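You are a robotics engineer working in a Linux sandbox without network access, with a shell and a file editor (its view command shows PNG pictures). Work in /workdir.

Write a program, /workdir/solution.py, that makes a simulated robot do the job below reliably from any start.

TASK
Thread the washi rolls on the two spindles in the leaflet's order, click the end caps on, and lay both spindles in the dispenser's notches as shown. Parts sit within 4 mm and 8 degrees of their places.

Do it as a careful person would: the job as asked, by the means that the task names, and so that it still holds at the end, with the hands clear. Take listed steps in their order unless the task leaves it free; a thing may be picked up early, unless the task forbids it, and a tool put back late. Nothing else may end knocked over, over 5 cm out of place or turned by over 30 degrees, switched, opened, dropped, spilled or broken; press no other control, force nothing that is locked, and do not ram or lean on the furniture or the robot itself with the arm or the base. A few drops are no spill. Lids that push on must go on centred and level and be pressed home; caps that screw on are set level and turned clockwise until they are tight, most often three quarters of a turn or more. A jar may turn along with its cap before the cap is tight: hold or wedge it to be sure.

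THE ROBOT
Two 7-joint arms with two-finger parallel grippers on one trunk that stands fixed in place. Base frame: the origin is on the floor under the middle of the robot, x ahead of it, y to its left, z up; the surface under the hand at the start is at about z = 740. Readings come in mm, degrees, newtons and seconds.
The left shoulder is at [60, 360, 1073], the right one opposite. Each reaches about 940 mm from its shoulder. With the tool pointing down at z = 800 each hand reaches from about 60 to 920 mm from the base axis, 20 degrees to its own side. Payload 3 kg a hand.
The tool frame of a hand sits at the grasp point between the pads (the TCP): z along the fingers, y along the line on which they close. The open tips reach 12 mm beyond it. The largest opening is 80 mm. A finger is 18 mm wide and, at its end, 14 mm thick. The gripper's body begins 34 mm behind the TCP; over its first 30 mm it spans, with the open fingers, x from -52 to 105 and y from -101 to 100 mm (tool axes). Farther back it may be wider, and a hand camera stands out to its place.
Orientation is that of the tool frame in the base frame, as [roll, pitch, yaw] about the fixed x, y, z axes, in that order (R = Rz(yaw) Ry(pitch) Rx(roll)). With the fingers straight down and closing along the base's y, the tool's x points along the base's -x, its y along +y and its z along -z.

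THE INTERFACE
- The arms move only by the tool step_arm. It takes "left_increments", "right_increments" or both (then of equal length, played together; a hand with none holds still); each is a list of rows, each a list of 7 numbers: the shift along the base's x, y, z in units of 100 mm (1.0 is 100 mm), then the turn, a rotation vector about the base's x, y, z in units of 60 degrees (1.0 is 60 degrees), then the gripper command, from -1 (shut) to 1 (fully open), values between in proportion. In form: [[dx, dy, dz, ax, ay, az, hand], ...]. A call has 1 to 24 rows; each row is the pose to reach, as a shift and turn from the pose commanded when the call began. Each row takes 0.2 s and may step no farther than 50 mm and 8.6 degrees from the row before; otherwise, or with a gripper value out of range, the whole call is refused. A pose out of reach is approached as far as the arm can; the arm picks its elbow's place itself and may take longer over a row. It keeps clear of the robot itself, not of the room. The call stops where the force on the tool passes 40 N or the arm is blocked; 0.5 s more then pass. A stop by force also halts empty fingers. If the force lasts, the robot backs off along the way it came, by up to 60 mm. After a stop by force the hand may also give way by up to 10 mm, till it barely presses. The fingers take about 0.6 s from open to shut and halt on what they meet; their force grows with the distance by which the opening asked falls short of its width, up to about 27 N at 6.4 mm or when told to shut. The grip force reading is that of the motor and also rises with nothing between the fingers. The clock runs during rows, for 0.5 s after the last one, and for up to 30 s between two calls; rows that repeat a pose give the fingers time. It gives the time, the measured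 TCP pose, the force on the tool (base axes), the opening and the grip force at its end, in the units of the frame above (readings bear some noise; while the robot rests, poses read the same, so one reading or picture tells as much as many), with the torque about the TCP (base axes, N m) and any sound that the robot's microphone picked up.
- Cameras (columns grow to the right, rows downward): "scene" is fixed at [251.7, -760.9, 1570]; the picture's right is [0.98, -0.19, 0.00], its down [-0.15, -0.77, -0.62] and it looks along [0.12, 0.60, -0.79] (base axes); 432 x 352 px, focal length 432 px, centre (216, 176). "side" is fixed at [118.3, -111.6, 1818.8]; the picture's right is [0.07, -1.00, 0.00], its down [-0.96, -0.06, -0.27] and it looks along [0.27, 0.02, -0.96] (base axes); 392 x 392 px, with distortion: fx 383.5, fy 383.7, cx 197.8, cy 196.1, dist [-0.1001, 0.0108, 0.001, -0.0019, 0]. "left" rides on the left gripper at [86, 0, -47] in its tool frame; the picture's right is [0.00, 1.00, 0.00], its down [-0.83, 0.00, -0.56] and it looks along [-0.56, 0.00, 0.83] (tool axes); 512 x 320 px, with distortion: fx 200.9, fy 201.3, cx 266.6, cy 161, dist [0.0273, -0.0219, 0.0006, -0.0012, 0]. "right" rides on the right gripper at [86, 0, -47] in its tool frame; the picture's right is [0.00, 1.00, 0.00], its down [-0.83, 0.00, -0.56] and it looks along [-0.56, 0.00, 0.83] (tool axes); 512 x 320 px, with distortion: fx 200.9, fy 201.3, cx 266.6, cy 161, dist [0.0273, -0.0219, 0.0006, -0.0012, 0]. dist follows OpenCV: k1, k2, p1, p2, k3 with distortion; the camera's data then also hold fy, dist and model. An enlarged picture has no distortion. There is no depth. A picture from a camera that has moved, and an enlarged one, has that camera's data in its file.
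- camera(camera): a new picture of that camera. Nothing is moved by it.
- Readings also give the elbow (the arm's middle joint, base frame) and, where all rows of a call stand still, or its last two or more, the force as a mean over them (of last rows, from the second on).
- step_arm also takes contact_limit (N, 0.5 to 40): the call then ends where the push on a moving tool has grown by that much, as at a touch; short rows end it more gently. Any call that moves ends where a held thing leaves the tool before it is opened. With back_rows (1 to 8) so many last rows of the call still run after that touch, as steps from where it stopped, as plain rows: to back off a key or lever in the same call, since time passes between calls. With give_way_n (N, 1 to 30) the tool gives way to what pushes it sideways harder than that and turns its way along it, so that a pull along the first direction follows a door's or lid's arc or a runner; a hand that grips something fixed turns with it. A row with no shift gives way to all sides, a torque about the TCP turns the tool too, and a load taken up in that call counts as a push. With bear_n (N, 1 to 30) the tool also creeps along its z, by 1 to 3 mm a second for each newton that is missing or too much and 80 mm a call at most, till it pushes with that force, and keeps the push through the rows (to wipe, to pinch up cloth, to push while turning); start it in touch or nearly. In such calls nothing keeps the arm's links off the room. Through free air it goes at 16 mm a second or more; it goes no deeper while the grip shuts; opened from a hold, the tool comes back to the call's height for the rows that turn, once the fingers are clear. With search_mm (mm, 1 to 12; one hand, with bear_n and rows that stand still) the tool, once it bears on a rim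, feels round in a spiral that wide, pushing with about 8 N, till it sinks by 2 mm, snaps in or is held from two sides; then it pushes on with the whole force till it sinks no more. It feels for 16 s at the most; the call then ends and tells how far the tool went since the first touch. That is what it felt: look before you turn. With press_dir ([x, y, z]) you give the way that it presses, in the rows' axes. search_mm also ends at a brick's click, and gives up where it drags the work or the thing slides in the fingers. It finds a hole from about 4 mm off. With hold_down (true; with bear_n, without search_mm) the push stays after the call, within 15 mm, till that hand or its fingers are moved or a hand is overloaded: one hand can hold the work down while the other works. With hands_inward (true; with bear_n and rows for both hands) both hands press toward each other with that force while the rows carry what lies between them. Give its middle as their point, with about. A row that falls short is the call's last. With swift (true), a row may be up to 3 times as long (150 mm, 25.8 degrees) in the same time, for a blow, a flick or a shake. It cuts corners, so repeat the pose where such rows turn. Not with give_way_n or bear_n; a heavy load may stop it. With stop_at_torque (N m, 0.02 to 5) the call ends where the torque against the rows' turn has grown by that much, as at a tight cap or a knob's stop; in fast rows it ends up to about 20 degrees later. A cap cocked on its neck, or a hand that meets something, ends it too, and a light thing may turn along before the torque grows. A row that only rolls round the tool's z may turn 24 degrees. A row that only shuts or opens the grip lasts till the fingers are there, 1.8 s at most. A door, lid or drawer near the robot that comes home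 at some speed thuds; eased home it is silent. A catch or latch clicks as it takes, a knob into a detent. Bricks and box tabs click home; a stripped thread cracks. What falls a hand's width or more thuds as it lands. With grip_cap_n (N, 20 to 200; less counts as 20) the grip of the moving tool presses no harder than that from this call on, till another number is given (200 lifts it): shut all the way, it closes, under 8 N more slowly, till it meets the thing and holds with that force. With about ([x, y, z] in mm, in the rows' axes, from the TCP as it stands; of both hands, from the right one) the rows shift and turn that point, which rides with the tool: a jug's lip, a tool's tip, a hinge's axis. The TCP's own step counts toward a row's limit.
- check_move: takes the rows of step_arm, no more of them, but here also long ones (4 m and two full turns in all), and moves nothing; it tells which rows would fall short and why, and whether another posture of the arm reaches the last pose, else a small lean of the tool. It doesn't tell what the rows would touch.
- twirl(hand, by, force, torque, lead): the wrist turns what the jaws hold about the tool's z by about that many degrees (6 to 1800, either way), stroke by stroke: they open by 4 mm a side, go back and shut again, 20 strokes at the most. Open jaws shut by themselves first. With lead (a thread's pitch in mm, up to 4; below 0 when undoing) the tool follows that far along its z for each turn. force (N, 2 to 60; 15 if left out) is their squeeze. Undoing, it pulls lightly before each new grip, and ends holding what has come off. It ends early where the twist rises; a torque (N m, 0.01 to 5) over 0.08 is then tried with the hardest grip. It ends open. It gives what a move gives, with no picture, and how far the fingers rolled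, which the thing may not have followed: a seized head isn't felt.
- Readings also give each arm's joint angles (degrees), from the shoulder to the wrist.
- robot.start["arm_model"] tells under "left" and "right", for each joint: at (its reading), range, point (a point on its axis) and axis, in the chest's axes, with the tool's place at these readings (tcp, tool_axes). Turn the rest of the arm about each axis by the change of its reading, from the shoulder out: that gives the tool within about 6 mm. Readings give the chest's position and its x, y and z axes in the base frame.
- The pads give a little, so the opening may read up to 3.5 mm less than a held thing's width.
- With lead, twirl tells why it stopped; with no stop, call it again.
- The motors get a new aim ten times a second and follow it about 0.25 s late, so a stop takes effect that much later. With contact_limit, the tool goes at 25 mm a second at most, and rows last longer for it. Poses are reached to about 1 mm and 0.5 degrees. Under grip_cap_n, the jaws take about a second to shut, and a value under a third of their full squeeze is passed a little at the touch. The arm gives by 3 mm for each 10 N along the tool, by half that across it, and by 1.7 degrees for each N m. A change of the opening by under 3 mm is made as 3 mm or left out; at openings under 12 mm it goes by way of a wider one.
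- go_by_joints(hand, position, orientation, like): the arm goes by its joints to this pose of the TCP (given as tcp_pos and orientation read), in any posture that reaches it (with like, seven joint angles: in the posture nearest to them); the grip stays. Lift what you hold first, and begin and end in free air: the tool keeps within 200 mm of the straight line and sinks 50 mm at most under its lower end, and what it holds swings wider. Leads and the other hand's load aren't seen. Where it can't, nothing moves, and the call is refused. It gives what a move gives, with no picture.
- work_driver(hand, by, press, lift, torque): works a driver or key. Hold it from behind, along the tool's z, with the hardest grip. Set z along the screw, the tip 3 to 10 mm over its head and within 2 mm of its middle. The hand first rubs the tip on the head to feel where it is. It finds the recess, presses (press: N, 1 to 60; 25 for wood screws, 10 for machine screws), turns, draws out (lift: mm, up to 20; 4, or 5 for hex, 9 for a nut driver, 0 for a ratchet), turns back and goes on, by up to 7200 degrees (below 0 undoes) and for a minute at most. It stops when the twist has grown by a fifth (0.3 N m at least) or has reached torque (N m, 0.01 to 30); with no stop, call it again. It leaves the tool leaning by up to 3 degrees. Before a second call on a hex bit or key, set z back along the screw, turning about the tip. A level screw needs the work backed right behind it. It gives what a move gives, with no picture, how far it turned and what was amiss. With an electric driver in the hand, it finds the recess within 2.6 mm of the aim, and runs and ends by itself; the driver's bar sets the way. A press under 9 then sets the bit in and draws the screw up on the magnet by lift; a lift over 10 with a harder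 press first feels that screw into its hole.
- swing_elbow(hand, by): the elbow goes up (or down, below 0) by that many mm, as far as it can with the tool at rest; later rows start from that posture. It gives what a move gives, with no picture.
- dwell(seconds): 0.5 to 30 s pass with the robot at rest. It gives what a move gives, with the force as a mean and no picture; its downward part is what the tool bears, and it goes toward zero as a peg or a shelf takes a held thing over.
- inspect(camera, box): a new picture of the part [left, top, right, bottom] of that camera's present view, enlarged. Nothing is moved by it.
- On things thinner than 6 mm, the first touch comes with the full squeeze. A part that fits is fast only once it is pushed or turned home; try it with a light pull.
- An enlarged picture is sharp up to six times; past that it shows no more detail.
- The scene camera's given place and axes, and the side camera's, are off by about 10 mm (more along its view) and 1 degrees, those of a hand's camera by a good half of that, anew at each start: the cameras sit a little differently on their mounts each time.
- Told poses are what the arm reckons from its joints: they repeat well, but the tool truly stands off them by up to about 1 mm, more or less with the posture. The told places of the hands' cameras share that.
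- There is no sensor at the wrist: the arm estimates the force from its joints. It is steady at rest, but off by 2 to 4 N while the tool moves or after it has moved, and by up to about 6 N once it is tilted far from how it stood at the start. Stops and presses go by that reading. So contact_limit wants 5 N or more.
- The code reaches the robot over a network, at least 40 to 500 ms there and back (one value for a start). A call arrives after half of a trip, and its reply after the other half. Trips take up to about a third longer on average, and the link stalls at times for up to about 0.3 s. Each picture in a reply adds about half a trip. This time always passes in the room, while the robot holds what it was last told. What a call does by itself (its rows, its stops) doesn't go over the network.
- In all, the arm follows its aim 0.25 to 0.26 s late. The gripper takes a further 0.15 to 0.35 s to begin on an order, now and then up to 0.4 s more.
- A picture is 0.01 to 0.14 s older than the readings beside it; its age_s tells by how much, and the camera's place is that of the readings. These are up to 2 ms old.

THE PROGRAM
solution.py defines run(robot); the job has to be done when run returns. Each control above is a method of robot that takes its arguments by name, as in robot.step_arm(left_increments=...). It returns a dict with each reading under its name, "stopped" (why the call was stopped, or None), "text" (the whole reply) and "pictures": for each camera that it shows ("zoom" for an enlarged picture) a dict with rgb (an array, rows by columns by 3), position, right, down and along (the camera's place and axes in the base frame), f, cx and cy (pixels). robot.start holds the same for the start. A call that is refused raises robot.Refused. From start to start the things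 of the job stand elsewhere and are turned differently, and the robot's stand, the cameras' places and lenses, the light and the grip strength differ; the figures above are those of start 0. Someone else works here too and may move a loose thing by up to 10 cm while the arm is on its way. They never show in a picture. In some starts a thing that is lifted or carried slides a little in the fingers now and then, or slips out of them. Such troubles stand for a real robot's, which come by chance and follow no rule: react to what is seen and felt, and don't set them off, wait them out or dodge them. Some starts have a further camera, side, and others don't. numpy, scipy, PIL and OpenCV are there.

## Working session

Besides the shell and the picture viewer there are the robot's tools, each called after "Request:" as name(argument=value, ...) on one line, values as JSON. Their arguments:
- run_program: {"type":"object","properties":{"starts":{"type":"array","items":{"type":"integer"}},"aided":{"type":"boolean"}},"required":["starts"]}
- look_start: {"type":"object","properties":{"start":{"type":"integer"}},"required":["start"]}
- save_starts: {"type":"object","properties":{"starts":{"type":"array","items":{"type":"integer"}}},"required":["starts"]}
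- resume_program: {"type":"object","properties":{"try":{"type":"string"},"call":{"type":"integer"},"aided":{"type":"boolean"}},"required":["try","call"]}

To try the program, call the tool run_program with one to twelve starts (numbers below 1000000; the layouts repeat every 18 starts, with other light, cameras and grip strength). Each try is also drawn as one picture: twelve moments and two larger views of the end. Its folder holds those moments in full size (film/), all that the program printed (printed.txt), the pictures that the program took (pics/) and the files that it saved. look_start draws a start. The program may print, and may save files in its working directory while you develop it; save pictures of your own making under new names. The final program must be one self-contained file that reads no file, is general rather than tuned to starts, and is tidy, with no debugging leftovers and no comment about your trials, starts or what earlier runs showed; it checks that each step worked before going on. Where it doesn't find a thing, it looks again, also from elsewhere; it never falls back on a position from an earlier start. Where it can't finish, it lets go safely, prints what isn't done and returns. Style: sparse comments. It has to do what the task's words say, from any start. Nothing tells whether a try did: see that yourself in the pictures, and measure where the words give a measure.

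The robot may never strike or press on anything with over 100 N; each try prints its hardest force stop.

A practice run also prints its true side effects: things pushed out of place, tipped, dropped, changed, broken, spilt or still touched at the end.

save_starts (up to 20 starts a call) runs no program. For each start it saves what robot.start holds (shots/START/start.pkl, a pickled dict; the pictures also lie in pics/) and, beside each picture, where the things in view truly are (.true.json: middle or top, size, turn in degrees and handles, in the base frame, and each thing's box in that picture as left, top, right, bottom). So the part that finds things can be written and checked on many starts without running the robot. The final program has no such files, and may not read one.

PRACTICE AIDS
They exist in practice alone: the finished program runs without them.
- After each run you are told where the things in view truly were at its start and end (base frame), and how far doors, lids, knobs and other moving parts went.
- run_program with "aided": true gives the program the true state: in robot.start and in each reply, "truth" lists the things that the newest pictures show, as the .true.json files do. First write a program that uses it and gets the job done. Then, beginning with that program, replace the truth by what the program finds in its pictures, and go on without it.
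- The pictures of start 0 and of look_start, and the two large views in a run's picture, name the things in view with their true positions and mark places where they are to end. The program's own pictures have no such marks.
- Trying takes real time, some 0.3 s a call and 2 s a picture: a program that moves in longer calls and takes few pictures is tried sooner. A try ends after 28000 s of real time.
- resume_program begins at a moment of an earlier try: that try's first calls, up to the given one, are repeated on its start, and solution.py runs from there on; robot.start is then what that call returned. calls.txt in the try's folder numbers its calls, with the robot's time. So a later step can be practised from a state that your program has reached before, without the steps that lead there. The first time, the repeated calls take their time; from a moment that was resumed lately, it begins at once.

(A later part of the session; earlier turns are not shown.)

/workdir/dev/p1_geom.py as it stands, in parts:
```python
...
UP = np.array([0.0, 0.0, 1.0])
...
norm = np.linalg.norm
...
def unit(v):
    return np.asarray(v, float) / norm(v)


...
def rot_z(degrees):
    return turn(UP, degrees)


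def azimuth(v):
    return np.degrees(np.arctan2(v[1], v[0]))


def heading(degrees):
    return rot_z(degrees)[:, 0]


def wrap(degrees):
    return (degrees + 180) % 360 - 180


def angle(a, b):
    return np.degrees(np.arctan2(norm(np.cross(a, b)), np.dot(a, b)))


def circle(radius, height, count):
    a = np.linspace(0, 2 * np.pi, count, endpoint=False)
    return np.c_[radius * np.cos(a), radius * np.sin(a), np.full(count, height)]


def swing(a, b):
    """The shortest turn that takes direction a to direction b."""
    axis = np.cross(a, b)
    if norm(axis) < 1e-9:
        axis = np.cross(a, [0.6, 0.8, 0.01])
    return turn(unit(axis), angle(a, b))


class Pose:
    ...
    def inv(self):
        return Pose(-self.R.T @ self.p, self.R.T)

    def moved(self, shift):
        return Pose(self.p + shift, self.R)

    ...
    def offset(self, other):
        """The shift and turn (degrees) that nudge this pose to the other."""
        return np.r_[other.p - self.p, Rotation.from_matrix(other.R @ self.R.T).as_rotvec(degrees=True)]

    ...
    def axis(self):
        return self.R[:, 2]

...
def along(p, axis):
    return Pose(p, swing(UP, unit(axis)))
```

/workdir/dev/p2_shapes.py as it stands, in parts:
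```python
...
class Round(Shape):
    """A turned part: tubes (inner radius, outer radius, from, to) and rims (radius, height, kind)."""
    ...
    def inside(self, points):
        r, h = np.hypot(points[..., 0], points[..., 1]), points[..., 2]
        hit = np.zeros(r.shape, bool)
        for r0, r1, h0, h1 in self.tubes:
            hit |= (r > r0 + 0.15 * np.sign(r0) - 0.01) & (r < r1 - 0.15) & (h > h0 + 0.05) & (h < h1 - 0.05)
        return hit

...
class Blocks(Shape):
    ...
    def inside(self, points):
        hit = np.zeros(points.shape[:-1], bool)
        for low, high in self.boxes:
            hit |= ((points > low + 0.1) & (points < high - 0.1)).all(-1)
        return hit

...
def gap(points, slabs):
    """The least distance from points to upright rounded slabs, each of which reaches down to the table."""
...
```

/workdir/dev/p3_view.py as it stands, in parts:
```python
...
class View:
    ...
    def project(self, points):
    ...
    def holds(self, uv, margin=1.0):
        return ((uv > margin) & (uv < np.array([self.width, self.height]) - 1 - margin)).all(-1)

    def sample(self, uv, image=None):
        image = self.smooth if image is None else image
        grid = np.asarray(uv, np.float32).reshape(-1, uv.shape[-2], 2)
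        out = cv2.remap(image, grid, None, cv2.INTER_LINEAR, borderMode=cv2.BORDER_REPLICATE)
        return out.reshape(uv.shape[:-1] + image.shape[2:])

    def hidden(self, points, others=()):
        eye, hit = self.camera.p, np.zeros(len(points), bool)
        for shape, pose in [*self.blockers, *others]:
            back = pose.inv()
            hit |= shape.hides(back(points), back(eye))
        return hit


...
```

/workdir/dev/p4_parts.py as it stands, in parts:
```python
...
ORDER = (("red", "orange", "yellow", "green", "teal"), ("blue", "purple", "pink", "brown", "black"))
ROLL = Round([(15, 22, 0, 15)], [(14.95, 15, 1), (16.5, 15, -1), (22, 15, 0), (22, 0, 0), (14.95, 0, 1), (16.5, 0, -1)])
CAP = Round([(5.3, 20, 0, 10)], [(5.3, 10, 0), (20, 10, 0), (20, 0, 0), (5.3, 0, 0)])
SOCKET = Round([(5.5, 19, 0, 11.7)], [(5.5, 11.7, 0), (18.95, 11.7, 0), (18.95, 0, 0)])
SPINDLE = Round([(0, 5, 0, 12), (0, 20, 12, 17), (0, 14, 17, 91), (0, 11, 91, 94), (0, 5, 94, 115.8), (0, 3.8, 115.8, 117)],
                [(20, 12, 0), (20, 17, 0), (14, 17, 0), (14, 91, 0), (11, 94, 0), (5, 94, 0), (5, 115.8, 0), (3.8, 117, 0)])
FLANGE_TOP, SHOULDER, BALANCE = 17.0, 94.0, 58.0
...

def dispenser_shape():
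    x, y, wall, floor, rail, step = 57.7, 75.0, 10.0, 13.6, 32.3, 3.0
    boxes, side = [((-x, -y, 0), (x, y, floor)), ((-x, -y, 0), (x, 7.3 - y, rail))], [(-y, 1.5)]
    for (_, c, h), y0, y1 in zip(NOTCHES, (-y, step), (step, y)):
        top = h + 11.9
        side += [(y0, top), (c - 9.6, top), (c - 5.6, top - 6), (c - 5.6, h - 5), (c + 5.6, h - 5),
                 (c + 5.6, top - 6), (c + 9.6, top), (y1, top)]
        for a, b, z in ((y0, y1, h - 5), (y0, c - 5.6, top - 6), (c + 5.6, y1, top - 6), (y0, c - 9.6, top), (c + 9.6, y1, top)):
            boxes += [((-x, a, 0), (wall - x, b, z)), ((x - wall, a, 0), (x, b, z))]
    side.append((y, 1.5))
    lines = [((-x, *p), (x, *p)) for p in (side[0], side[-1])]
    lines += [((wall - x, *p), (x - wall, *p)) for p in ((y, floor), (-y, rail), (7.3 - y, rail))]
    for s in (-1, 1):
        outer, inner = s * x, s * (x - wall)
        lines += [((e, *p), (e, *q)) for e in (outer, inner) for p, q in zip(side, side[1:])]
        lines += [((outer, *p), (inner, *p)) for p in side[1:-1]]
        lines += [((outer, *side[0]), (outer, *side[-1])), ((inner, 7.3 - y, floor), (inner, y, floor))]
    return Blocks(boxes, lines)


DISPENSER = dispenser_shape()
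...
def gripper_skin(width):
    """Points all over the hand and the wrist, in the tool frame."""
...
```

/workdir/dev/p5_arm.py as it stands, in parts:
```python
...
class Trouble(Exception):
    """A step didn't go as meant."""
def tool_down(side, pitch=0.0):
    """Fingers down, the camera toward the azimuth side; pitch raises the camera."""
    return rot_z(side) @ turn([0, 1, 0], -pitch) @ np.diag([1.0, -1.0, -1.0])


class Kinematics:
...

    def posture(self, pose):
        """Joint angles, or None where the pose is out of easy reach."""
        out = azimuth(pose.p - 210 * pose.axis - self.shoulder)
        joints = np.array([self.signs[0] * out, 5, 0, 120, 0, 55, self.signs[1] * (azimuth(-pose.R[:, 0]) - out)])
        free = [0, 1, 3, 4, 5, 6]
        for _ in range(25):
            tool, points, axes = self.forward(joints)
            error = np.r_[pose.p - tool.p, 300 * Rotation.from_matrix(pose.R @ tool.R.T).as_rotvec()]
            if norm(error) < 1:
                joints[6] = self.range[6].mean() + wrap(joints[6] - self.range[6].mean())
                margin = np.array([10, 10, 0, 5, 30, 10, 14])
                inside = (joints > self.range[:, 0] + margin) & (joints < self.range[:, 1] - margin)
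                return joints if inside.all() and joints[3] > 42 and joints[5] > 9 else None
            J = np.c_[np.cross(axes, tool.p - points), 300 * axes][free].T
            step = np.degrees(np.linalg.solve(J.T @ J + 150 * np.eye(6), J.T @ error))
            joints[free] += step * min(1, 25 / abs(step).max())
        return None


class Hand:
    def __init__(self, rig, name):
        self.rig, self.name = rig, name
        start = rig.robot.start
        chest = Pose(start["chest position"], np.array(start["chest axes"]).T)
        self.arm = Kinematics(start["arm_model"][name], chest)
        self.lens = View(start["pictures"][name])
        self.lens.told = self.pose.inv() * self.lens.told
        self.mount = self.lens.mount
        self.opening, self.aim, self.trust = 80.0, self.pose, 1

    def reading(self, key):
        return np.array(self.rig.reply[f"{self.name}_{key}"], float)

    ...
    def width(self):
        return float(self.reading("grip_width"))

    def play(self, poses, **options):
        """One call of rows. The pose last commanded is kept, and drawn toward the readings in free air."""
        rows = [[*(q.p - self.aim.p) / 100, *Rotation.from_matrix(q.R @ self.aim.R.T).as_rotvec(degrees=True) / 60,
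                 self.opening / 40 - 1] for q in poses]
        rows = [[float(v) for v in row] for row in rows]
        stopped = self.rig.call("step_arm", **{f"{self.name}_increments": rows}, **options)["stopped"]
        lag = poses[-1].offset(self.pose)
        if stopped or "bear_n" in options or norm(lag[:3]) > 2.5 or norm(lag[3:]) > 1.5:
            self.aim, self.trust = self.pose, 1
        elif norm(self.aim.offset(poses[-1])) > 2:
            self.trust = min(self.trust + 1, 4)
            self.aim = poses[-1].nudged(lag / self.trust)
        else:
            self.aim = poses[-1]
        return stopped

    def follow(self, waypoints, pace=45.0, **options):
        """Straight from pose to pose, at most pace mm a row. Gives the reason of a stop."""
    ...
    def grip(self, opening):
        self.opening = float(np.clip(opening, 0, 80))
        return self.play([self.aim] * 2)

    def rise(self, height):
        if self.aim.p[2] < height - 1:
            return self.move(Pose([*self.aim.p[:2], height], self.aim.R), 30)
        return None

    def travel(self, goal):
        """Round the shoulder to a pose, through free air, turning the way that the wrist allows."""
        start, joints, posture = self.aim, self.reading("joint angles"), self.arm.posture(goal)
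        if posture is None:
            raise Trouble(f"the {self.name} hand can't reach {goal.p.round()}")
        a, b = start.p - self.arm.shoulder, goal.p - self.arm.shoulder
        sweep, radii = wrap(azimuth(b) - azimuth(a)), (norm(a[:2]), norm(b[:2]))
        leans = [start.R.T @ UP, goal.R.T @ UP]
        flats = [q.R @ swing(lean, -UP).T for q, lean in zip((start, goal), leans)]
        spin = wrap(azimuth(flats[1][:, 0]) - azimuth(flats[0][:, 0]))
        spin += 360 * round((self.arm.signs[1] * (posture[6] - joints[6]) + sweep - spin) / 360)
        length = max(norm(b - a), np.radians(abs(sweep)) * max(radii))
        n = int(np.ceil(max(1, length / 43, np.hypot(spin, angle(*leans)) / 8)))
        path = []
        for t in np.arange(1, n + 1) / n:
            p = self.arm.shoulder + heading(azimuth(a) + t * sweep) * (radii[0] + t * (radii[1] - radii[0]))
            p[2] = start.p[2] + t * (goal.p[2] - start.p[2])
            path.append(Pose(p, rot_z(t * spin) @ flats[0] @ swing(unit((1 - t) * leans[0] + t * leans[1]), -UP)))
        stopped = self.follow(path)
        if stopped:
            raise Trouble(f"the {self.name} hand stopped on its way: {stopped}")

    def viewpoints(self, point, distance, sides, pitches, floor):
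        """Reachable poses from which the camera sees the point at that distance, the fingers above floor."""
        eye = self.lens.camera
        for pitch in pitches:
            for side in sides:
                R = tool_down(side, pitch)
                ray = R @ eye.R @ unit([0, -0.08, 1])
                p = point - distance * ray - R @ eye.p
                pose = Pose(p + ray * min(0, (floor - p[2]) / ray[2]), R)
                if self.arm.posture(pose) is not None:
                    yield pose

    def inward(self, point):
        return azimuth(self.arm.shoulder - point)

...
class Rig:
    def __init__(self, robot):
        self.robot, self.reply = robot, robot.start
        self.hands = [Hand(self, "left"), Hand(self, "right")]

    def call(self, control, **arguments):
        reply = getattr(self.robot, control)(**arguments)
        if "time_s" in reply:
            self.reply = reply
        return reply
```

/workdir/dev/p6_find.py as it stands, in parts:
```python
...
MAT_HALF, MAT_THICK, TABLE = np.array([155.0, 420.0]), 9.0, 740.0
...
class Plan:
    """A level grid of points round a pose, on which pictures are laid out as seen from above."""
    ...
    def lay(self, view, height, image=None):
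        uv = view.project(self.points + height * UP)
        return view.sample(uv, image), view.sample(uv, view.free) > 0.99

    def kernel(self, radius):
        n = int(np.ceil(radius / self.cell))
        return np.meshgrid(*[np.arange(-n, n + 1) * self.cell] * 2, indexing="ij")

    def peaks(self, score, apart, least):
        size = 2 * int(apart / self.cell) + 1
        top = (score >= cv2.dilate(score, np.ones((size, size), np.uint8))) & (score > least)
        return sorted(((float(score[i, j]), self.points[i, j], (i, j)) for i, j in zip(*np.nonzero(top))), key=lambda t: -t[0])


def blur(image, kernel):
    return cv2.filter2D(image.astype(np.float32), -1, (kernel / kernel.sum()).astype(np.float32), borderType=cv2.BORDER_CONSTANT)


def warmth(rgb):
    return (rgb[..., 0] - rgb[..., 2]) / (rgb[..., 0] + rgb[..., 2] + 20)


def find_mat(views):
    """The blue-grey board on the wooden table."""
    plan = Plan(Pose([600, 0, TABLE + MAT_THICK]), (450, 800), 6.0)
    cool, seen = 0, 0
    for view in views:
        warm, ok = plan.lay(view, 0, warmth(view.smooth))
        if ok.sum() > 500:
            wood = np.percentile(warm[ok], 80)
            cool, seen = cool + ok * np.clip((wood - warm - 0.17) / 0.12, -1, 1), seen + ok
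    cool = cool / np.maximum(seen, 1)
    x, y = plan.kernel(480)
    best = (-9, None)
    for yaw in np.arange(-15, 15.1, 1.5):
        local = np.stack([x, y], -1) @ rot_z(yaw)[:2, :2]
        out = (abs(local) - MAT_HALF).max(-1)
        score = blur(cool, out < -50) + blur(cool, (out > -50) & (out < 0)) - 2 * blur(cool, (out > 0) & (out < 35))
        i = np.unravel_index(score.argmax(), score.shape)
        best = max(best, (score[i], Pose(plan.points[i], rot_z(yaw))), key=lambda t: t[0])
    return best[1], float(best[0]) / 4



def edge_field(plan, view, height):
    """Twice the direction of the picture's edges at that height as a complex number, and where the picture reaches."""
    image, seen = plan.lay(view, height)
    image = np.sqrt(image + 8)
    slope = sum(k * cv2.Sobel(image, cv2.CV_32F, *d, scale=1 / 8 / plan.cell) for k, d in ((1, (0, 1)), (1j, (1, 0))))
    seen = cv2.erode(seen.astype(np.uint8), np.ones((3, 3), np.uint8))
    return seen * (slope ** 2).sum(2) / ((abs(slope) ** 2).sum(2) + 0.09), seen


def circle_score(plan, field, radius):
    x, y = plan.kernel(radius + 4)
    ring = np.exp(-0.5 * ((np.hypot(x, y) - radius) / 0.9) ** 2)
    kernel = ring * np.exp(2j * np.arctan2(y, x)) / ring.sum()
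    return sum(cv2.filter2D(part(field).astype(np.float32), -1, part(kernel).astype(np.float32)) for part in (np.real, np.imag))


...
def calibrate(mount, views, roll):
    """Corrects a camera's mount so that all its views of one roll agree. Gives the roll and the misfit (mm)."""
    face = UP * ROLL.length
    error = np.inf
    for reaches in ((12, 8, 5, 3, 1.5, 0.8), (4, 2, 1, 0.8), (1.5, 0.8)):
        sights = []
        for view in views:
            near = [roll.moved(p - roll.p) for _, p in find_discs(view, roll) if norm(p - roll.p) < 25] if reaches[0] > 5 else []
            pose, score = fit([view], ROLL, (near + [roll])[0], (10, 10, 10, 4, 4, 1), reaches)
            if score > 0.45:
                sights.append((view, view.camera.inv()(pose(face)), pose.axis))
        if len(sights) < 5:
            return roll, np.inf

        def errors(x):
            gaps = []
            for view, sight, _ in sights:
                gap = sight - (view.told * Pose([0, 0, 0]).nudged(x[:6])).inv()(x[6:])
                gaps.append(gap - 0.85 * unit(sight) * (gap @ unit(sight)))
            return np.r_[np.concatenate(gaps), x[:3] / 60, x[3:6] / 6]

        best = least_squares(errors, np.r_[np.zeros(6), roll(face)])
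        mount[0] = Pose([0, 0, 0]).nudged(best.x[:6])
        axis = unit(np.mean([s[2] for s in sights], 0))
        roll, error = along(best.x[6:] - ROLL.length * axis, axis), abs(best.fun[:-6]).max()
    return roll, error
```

View /workdir/v/a.png

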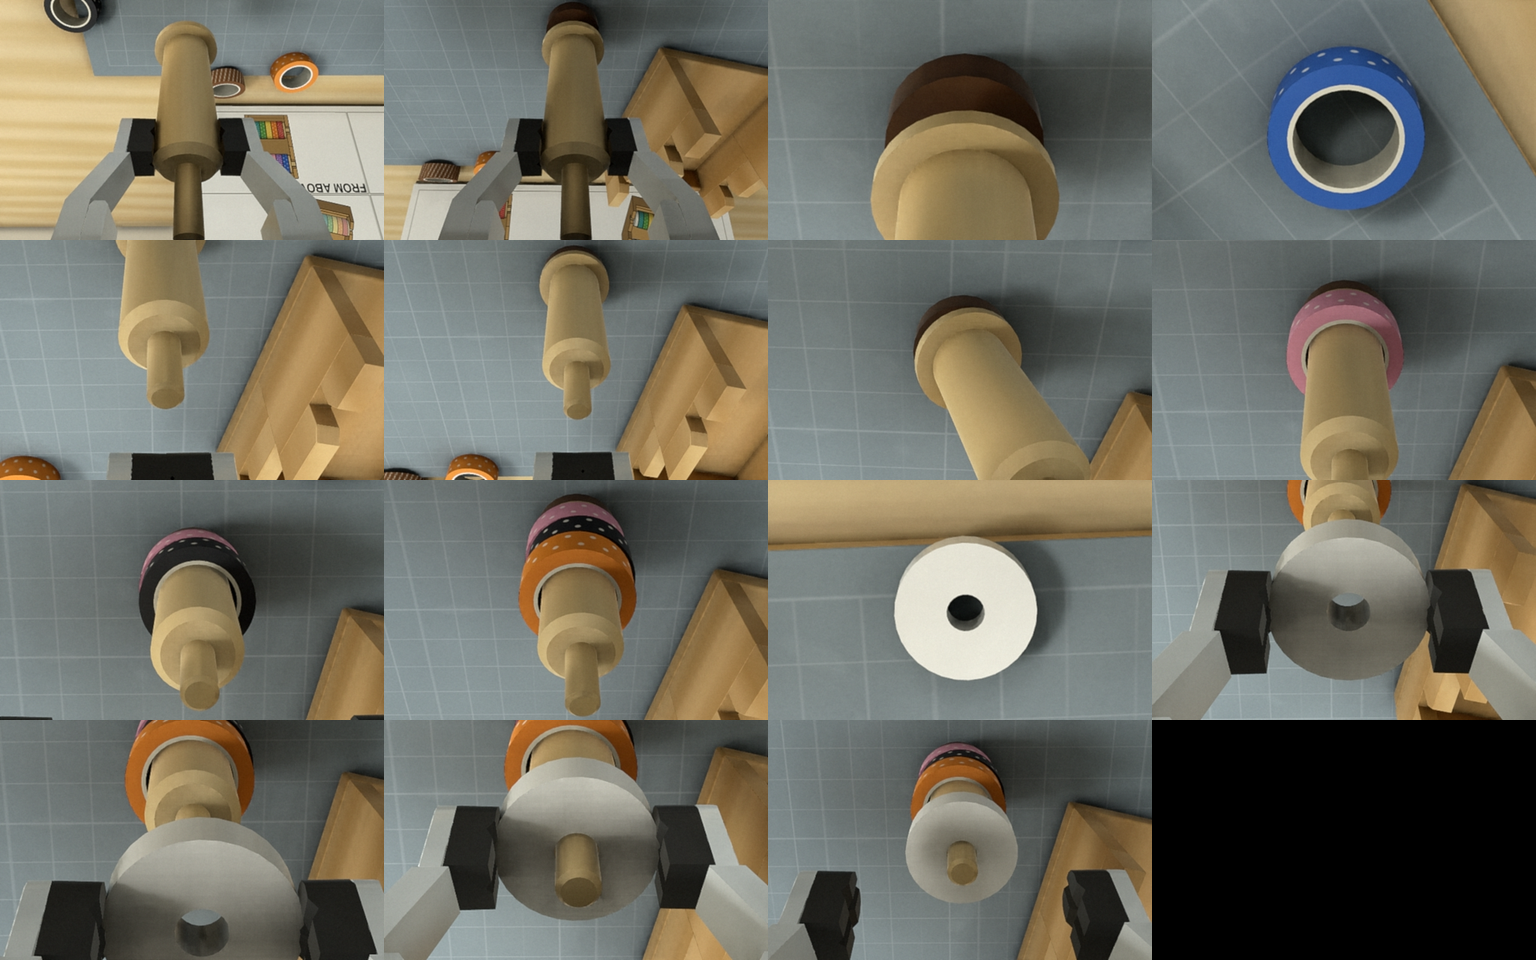

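```bash
cd /workdir && python3 - <<'EOF'
p='dev/p5_arm.py'; s=open(p).read()
s=s.replace('''        self.opening, self.aim, self.trust = 80.0, self.pose, 1
''','''        self.opening, self.aim, self.trust = 80.0, self.pose, 1
        self.part, self.seat, self.parked = None, None, False
''')
s=s.replace('''        return float(self.reading("grip_width"))
''','''        return float(self.reading("grip_width"))

    @property
    def load(self):
        """Where the held part is."""
        return self.pose * self.seat

    def body(self):
        """Points over the hand and what it holds, in the tool frame."""
        skin = gripper_skin(2 * round(max(self.width, self.opening) / 2))
        return np.vstack([skin, self.seat(self.part.shape.skin)]) if self.part else skin

    def placing(self, target):
        """The tool pose nearest to the present one that has the held part at the target."""
        R = swing(self.load.axis, target.axis) @ self.pose.R
        return Pose(target.p - R @ self.seat.p, R)
''')
s=s.replace('''        lag = poses[-1].offset(self.pose)
''','''        lag, self.parked = poses[-1].offset(self.pose), False
''')
s=s.replace('''            self.aim = poses[-1]
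        return stopped
''','''            self.aim = poses[-1]
        if self.part and self.width < 17:
            name, self.part.last, self.part = self.part.name, self.load.p, None
            raise Trouble(f"the {name} left the fingers")
        return stopped
''')
a=s.index('    def rise(self, height):'); b=s.index('    def viewpoints(')
s=s[:a]+'''    def rise(self, height):
        if self.aim.p[2] < height - 1 and (stopped := self.move(Pose([*self.aim.p[:2], height], self.aim.R), 25)):
            raise Trouble(f"the {self.name} hand stopped while rising: {stopped}")

    def route(self, goal):
        """Poses round the shoulder to the goal, turning the way that the wrist allows."""
        start, joints, posture = self.aim, self.reading("joint angles"), self.arm.posture(goal, easy=False)
        if posture is None:
            raise Trouble(f"the {self.name} hand can't reach {goal.p.round()}")
        a, b = start.p - self.arm.shoulder, goal.p - self.arm.shoulder
        sweep, radii = wrap(azimuth(b) - azimuth(a)), (norm(a[:2]), norm(b[:2]))
        leans = [start.R.T @ UP, goal.R.T @ UP]
        flats = [q.R @ swing(lean, -UP).T for q, lean in zip((start, goal), leans)]
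        spin = wrap(azimuth(flats[1][:, 0]) - azimuth(flats[0][:, 0]))
        spin += 360 * round((self.arm.signs[1] * (posture[6] - joints[6]) + sweep - spin) / 360)
        length = max(norm(b - a), np.radians(abs(sweep)) * max(radii))
        n = int(np.ceil(max(1, length / 40, np.hypot(spin, angle(*leans)) / 8)))
        path = []
        for t in np.arange(n + 1) / n:
            p = self.arm.shoulder + heading(azimuth(a) + t * sweep) * (radii[0] + t * (radii[1] - radii[0]))
            p[2] = start.p[2] + t * (goal.p[2] - start.p[2])
            path.append(Pose(p, rot_z(t * spin) @ flats[0] @ swing(unit((1 - t) * leans[0] + t * leans[1]), -UP)))
        return path

'''+s[b:]
s=s.replace('''    def posture(self, pose):
        """Joint angles, or None where the pose is out of easy reach."""
''','''    def posture(self, pose, easy=True):
        """Joint angles, or None where the pose is out of (easy) reach."""
''')
s=s.replace('''                return joints if inside.all() and joints[3] > 42 and joints[5] > 9 else None
''','''                return joints if not easy or (inside.all() and joints[3] > 42 and joints[5] > 9) else None
''')
s=s.replace('''

class Hand:''','''
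    def strain(self, pose):
        """0 in a comfortable posture, more toward the joints' limits."""
        joints = self.posture(pose)
        if joints is None:
            return np.inf
        beyond = [(70 - joints[3]) / 5, (joints[3] - 152) / 2, (abs(joints[4]) - 50) / 8, (22 - joints[5]) / 3, (abs(joints[6]) - 120) / 8]
        return np.clip(beyond, 0, None).sum() + abs(joints[6]) / 200


class Hand:''')
s=s.replace('''        self.robot, self.reply = robot, robot.start
''','''        self.robot, self.reply, self.sounds = robot, robot.start, ""
''')
s=s.replace('''            self.reply = reply
        return reply''','''            self.reply = reply
        self.sounds += str(reply.get("heard", ""))
        return reply''')
open(p,'w').write(s)

p='dev/p6_find.py'; s=open(p).read()
a=s.index('def find_mat(views):'); b=s.index('def edge_field(')
s=s[:a]+'''def find_rectangle(plan, field, half, yaws, border):
    """The place and yaw where the field is highest inside a rectangle and lowest round it, and how clearly (0 to 1)."""
    x, y = plan.kernel(norm(half) + border)
    best = (-9, None)
    for yaw in yaws:
        out = (abs(np.stack([x, y], -1) @ rot_z(yaw)[:2, :2]) - half).max(-1)
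        score = blur(field, out < -border) + blur(field, (out > -border) & (out < 0)) - 2 * blur(field, (out > 0) & (out < border))
        i = np.unravel_index(score.argmax(), score.shape)
        best = max(best, (score[i] / 4, Pose(plan.points[i], plan.frame.R @ rot_z(yaw))), key=lambda t: t[0])
    return best[1], float(best[0])


def find_mat(views):
    """The blue-grey board on the wooden table."""
    plan = Plan(Pose([600, 0, TABLE + MAT_THICK]), (450, 800), 6.0)
    cool, seen = 0, 0
    for view in views:
        warm, ok = plan.lay(view, 0, warmth(view.smooth))
        if ok.sum() > 500:
            wood = np.percentile(warm[ok], 80)
            cool, seen = cool + ok * np.clip((wood - warm - 0.17) / 0.12, -1, 1), seen + ok
    return find_rectangle(plan, cool / np.maximum(seen, 1), MAT_HALF, np.arange(-15, 15.1, 1.5), 40)


def wood_hull(plan, views, height):
    """1 where every view shows wood at that height, -1 where one doesn't, 0 where too few reach."""
    hull, seen = 1, 0
    on_mat = (abs(plan.local[..., :2]) < MAT_HALF).all(-1)
    for view in views:
        warm, ok = plan.lay(view, height, warmth(view.smooth))
        if (ok & on_mat).sum() > 300:
            wood = np.clip((warm - np.percentile(warm[ok & on_mat], 30) - 0.14) / 0.08, -1, 1)
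            hull, seen = np.minimum(hull, np.where(ok, wood, 1)), seen + ok
    return np.where(seen + 0 * on_mat >= 2, hull, np.minimum(hull, 0))


def find_dispenser(views, mat):
    """Poses that the dispenser may have."""
    plan = Plan(mat, MAT_HALF + 60, 3.0)
    hull = wood_hull(plan, views, 6) * (abs(plan.local[..., :2]) < MAT_HALF - 6).all(-1)
    pose, _ = find_rectangle(plan, hull, DISPENSER.boxes[0, 1, :2], np.arange(0, 180, 4), 15)
    poses = [pose * Pose(R=rot_z(yaw)) * Pose([x, y, 0]) for yaw in (0, 180) for x, y in [(0, 0)]]
    return poses + [pose * Pose(R=rot_z(yaw)) * Pose([x, y, 0]) for yaw in (90, 270) for x in (-17, 17) for y in (-17, 17)]


def find_spindles(views, mat):
    """Poses that a bare, upright spindle may have."""
    plan, score = Plan(mat, MAT_HALF + 130, 2.0), 0
    for radius, height in ((20, 17), (14, 91), (5, 116)):
        fields, seen = zip(*(edge_field(plan, view, height) for view in views))
        score = score + circle_score(plan, sum(fields) / (sum(seen) + 0.7), radius) / 3
    wood = (wood_hull(plan, views, 30) > 0) & (wood_hull(plan, views, 70) > 0)
    return [Pose(p) for _, p, _ in plan.peaks((score * wood).astype(np.float32), 20, 0.1)[:6]]


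'''+s[b:]
s=s.replace('''            return np.r_[np.concatenate(gaps), x[:3] / 60, x[3:6] / 6]
''','''            return np.r_[np.concatenate(gaps), x[:3] / 60, x[3:6] / 6, np.tanh((x[8] - level) / 3)]
''').replace("abs(best.fun[:-6]).max()","abs(best.fun[:-7]).max()").replace('''    face = UP * ROLL.length
    error = np.inf
''','''    face, level, error = UP * ROLL.length, TABLE + MAT_THICK + ROLL.length, np.inf
''').replace("Pose([0, 0, 0])","Pose()")
s+='''

def face_colour(view, pose, radius, height, others=()):
    """The middling colour along a circle on a part's upper face."""
    points = pose(circle(radius, height, 60))
    uv = view.project(points)
    uv = uv[view.holds(uv) & ~view.hidden(points, others)]
    return np.median(view.sample(uv, view.rgb), 0) if len(uv) > 4 else np.ones(3)


def tape_misfits(view, pose, others=()):
    """How far a roll's colour, beside its white core, is from each of the kit's."""
    def tone(share):
        shade = np.log(np.asarray(share) + 0.08)
        return shade - 0.6 * shade.mean()

    tape, core = (face_colour(view, pose, radius, ROLL.length, others) for radius in (19.3, 15.75))
    return {name: norm(tone(tape / (core + 1)) - tone(share)) for name, share in TAPES.items()}
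'''
open(p,'w').write(s)

p='dev/p4_parts.py'; s=open(p).read()
s=s.replace('''ROLL = Round(''','''TAPES = dict(red=(.8, .2, .22), orange=(.95, .55, .2), yellow=(.95, .85, .25), green=(.35, .68, .3), teal=(.15, .62, .68),
             blue=(.22, .42, .9), purple=(.55, .35, .8), pink=(.97, .65, .85), brown=(.5, .35, .26), black=(.16, .16, .18))
ROLL = Round(''',1)
open(p,'w').write(s)
EOF
cat > dev/p7_room.py <<'EOF'


# ---------------------------------------------------------------- the room

class Part:
    """A thing of the job. Its pose is None while it is held, or has to be looked for."""

    def __init__(self, name, shape):
        self.name, self.shape = name, shape
        self.pose, self.last, self.count, self.home = None, None, 0, None

    def lose(self):
        self.last, self.pose = self.last if self.pose is None else self.pose.p, None

    @property
    def flat(self):
        return self.shape.length < 20


class Room:
    CEILING, LEAFLET_FOOT, LEAFLET_SLOPE, WALL = 134.0, 35.0, 1.37, 590.0

    def __init__(self, mat):
        self.mat = mat
        self.rolls = {colour: Part(f"{colour} roll", ROLL) for colour in TAPES}
        self.caps, self.sockets, self.spindles = (
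            [Part(name, shape) for _ in ORDER] for name, shape in (("cap", CAP), ("socket", SOCKET), ("spindle", SPINDLE)))
        self.dispenser = Part("dispenser", DISPENSER)
        self.parts = [*self.rolls.values(), *self.caps, *self.sockets, *self.spindles, self.dispenser]

    def missing(self, parts=None):
        return [part for part in self.parts if part.pose is None and (parts is None or part in parts)]

    def others(self, *parts):
        return [(other.shape, other.pose) for other in self.parts if other.pose and other not in parts]

    def slabs(self, *parts):
        return [slab for shape, pose in self.others(*parts) for slab in shape.slabs(pose)]

    def ground(self, points):
        return self.mat.p[2] - MAT_THICK * (abs(self.mat.inv()(points)[..., :2]) > MAT_HALF + 3).any(-1)

    def over_leaflet(self, points):
        x, _, z = self.mat.inv()(points).T
        return (z + MAT_THICK - np.minimum((x - MAT_HALF[0] - self.LEAFLET_FOOT) * self.LEAFLET_SLOPE, 275)).min()

    def clearance(self, points, slabs):
        return min(gap(points, slabs), 0.6 * self.over_leaflet(points), self.WALL - self.mat.inv()(points)[:, 1].max())

    def raised(self, pose, body):
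        """The pose, or one above it from which the body clears all that stands on the table."""
        points = pose(body)
        return pose.moved(UP * max(0, self.mat.p[2] + self.CEILING - points[:, 2].min(), 25 - self.over_leaflet(points)))

    def rests(self, point):
        """How a flat part may lie near a point: on the board, on the table, or tilted over the board's edge."""
        local = self.mat.inv()(point)
        out = abs(local[:2]) - MAT_HALF
        poses = [Pose([*point[:2], self.mat.p[2] - drop]) for drop, may in ((0, out.max() < 12), (MAT_THICK, out.max() > 10)) if may]
        for i in (0, 1):
            if -14 < out[i] < 32:
                way = self.mat.R[:, i] * np.sign(local[i])
                poses.append(along([*(point - 6 * way)[:2], self.mat.p[2] - 2], UP + 0.42 * way))
        return poses


# ---------------------------------------------------------------- planning

def grip_at(height, tilt):
    """The tool's pose in a round part's frame, with the middle of the pads on its axis."""
    R = tool_down(0, tilt)
    return Pose(UP * height - 3 * R[:, 2], R)


def spins(pose, seat):
    """The tool poses, fingers more or less down, that have a round part at that pose when it sits so in the fingers."""
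    turns = np.arange(0, 360, 10)
    if not pose.upright:
        level = azimuth(pose.R.T @ np.cross(UP, pose.axis)) - azimuth(seat.R[1])
        turns = [level, level + 180]
    tools = (pose * Pose(R=rot_z(t)) * seat.inv() for t in turns)
    return [tool for tool in tools if tool.axis[2] < -0.55]


def flipped(shape, pose):
    return pose * Pose(UP * shape.length, np.diag([1.0, -1.0, -1.0]))


class Planner:
    """Chooses the hand, the grip and the turn of the wrist for taking a part and putting it somewhere."""
    TILTS = (0, 10, -10, 20, -20, 30, -30, 45, -45)

    def __init__(self, room, hands):
        self.room, self.hands = room, hands

    def grips(self, part):
        """Height along the part, tilt against it, width there and the cost of that grip."""
        if part.count:
            return ([(54.5, side * (90 + tilt), 44, abs(tilt) / 8) for tilt in self.TILTS[:7] for side in (1, -1)]
                    + [(84.5, tilt, 44, abs(tilt + 45) / 8) for tilt in (-45, -37, -53)])
        height, width = (part.shape.length / 2, 2 * part.shape.radius) if part.flat else (83, 28)
        return [(height, tilt, width, abs(tilt) / 8) for tilt in self.TILTS]

    def cost(self, hand, tool, opening, part, pose, slabs):
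        """How awkward it is to come straight down to this tool pose at a part; inf if it can't be done."""
        room, skin = self.room, gripper_skin(opening)
        points = tool(skin)
        if (points[:, 2] - room.ground(points)).min() < 1 or (free := room.clearance(points, slabs)) < 3:
            return np.inf
        if gap(points, part.shape.slabs(pose)) < 1.5:
            return np.inf
        strain = hand.arm.strain(tool)
        if strain < np.inf:
            strain = max(strain, hand.arm.strain(room.raised(tool.moved(50 * UP), skin)))
        eye, sight = (tool * hand.lens.camera).p + 25 * UP, tool([[0, 0, 0], [15, 0, 0]])
        blind = gap(np.linspace(sight, [eye] * 2, 12).reshape(-1, 3), slabs) == 0
        return strain + max(0, 12 - free) + 10 * abs(tool.R[2, 1]) + 8 * blind

    def best(self, hand, tools, opening, part, pose, slabs):
        tools = sorted(tools, key=lambda tool: abs(wrap(azimuth(tool.R[:, 0]) - hand.inward(tool.p))))
        best = (np.inf, None)
        for tool in tools:
            if 120 < norm((tool.p - 210 * tool.axis - hand.arm.shoulder)[:2]) < 850:
                best = min(best, (self.cost(hand, tool, opening, part, pose, slabs), tool), key=lambda t: t[0])
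            if best[0] < 0.8:
                break
        return best

    def clear_of_ground(self, tool, opening):
        tips = tool(gripper_skin(opening)[gripper_skin(opening)[:, 2] > 11])
        return tool.moved(UP * np.clip((self.room.ground(tips) + 2 - tips[:, 2]).max(), 0, 11))

    def put(self, hand, part, seat, width, target, base=None):
        """The best tool pose for having the part at the target."""
        slabs = self.room.slabs(part, base) + (base.shape.slabs(base.pose) if base else [])
        return self.best(hand, spins(target, seat), 2 * round(width / 2) + 10, part, target, slabs)

    def move(self, part, pose, target, base=None, hands=None):
        """Cost, hand, tool pose at the part, the part's pose in that grip, and its width."""
        best = (np.inf,)
        slabs = self.room.slabs(part)
        poses = [pose, flipped(part.shape, pose)] if part.flat and not pose.upright else [pose]
        for hand in sorted(hands or self.hands, key=lambda h: max(norm(q.p - h.arm.shoulder) for q in (pose, target))):
            for (height, tilt, width, cost), held in itertools.product(self.grips(part), poses):
                seat, opening = grip_at(height, tilt).inv(), int(width) + 14
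                if cost + 1.5 < best[0] and spins(target, seat):
                    tools = [self.clear_of_ground(tool, opening) for tool in spins(held, seat)]
                    taking, tool = self.best(hand, tools, opening, part, held, slabs)
                    if cost + taking < best[0]:
                        putting, _ = self.put(hand, part, tool.inv() * held, width, target, base)
                        best = min(best, (cost + taking + putting, hand, tool, held, width), key=lambda t: t[0])
        return best

    def spots(self, part, near):
        """Free places on the board for a part, the nearest first: flat parts lie flat, a spindle on its side."""
        room, slabs, spots = self.room, self.room.slabs(part), []
        for x, y in itertools.product((0, -45, 45, -90, 90), np.arange(-330, 331, 55)):
            p = room.mat([x, y, 0])
            if part.flat:
                poses = [Pose(p)]
            else:
                poses = [along(p + UP * part.shape.radius - BALANCE * heading(a), heading(a)) for a in np.arange(0, 360, 30)]
            for pose in poses:
                if (free := gap(pose(part.shape.skin), slabs)) > 30:
                    spots.append((norm((p - near)[:2]) / 100 + max(0, 70 - free) / 10 + abs(x) / 45 + 2 * abs(pose.axis[1]), pose))
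        return [pose for _, pose in sorted(spots, key=lambda t: t[0])]
EOF
```

```text
(no output)
```

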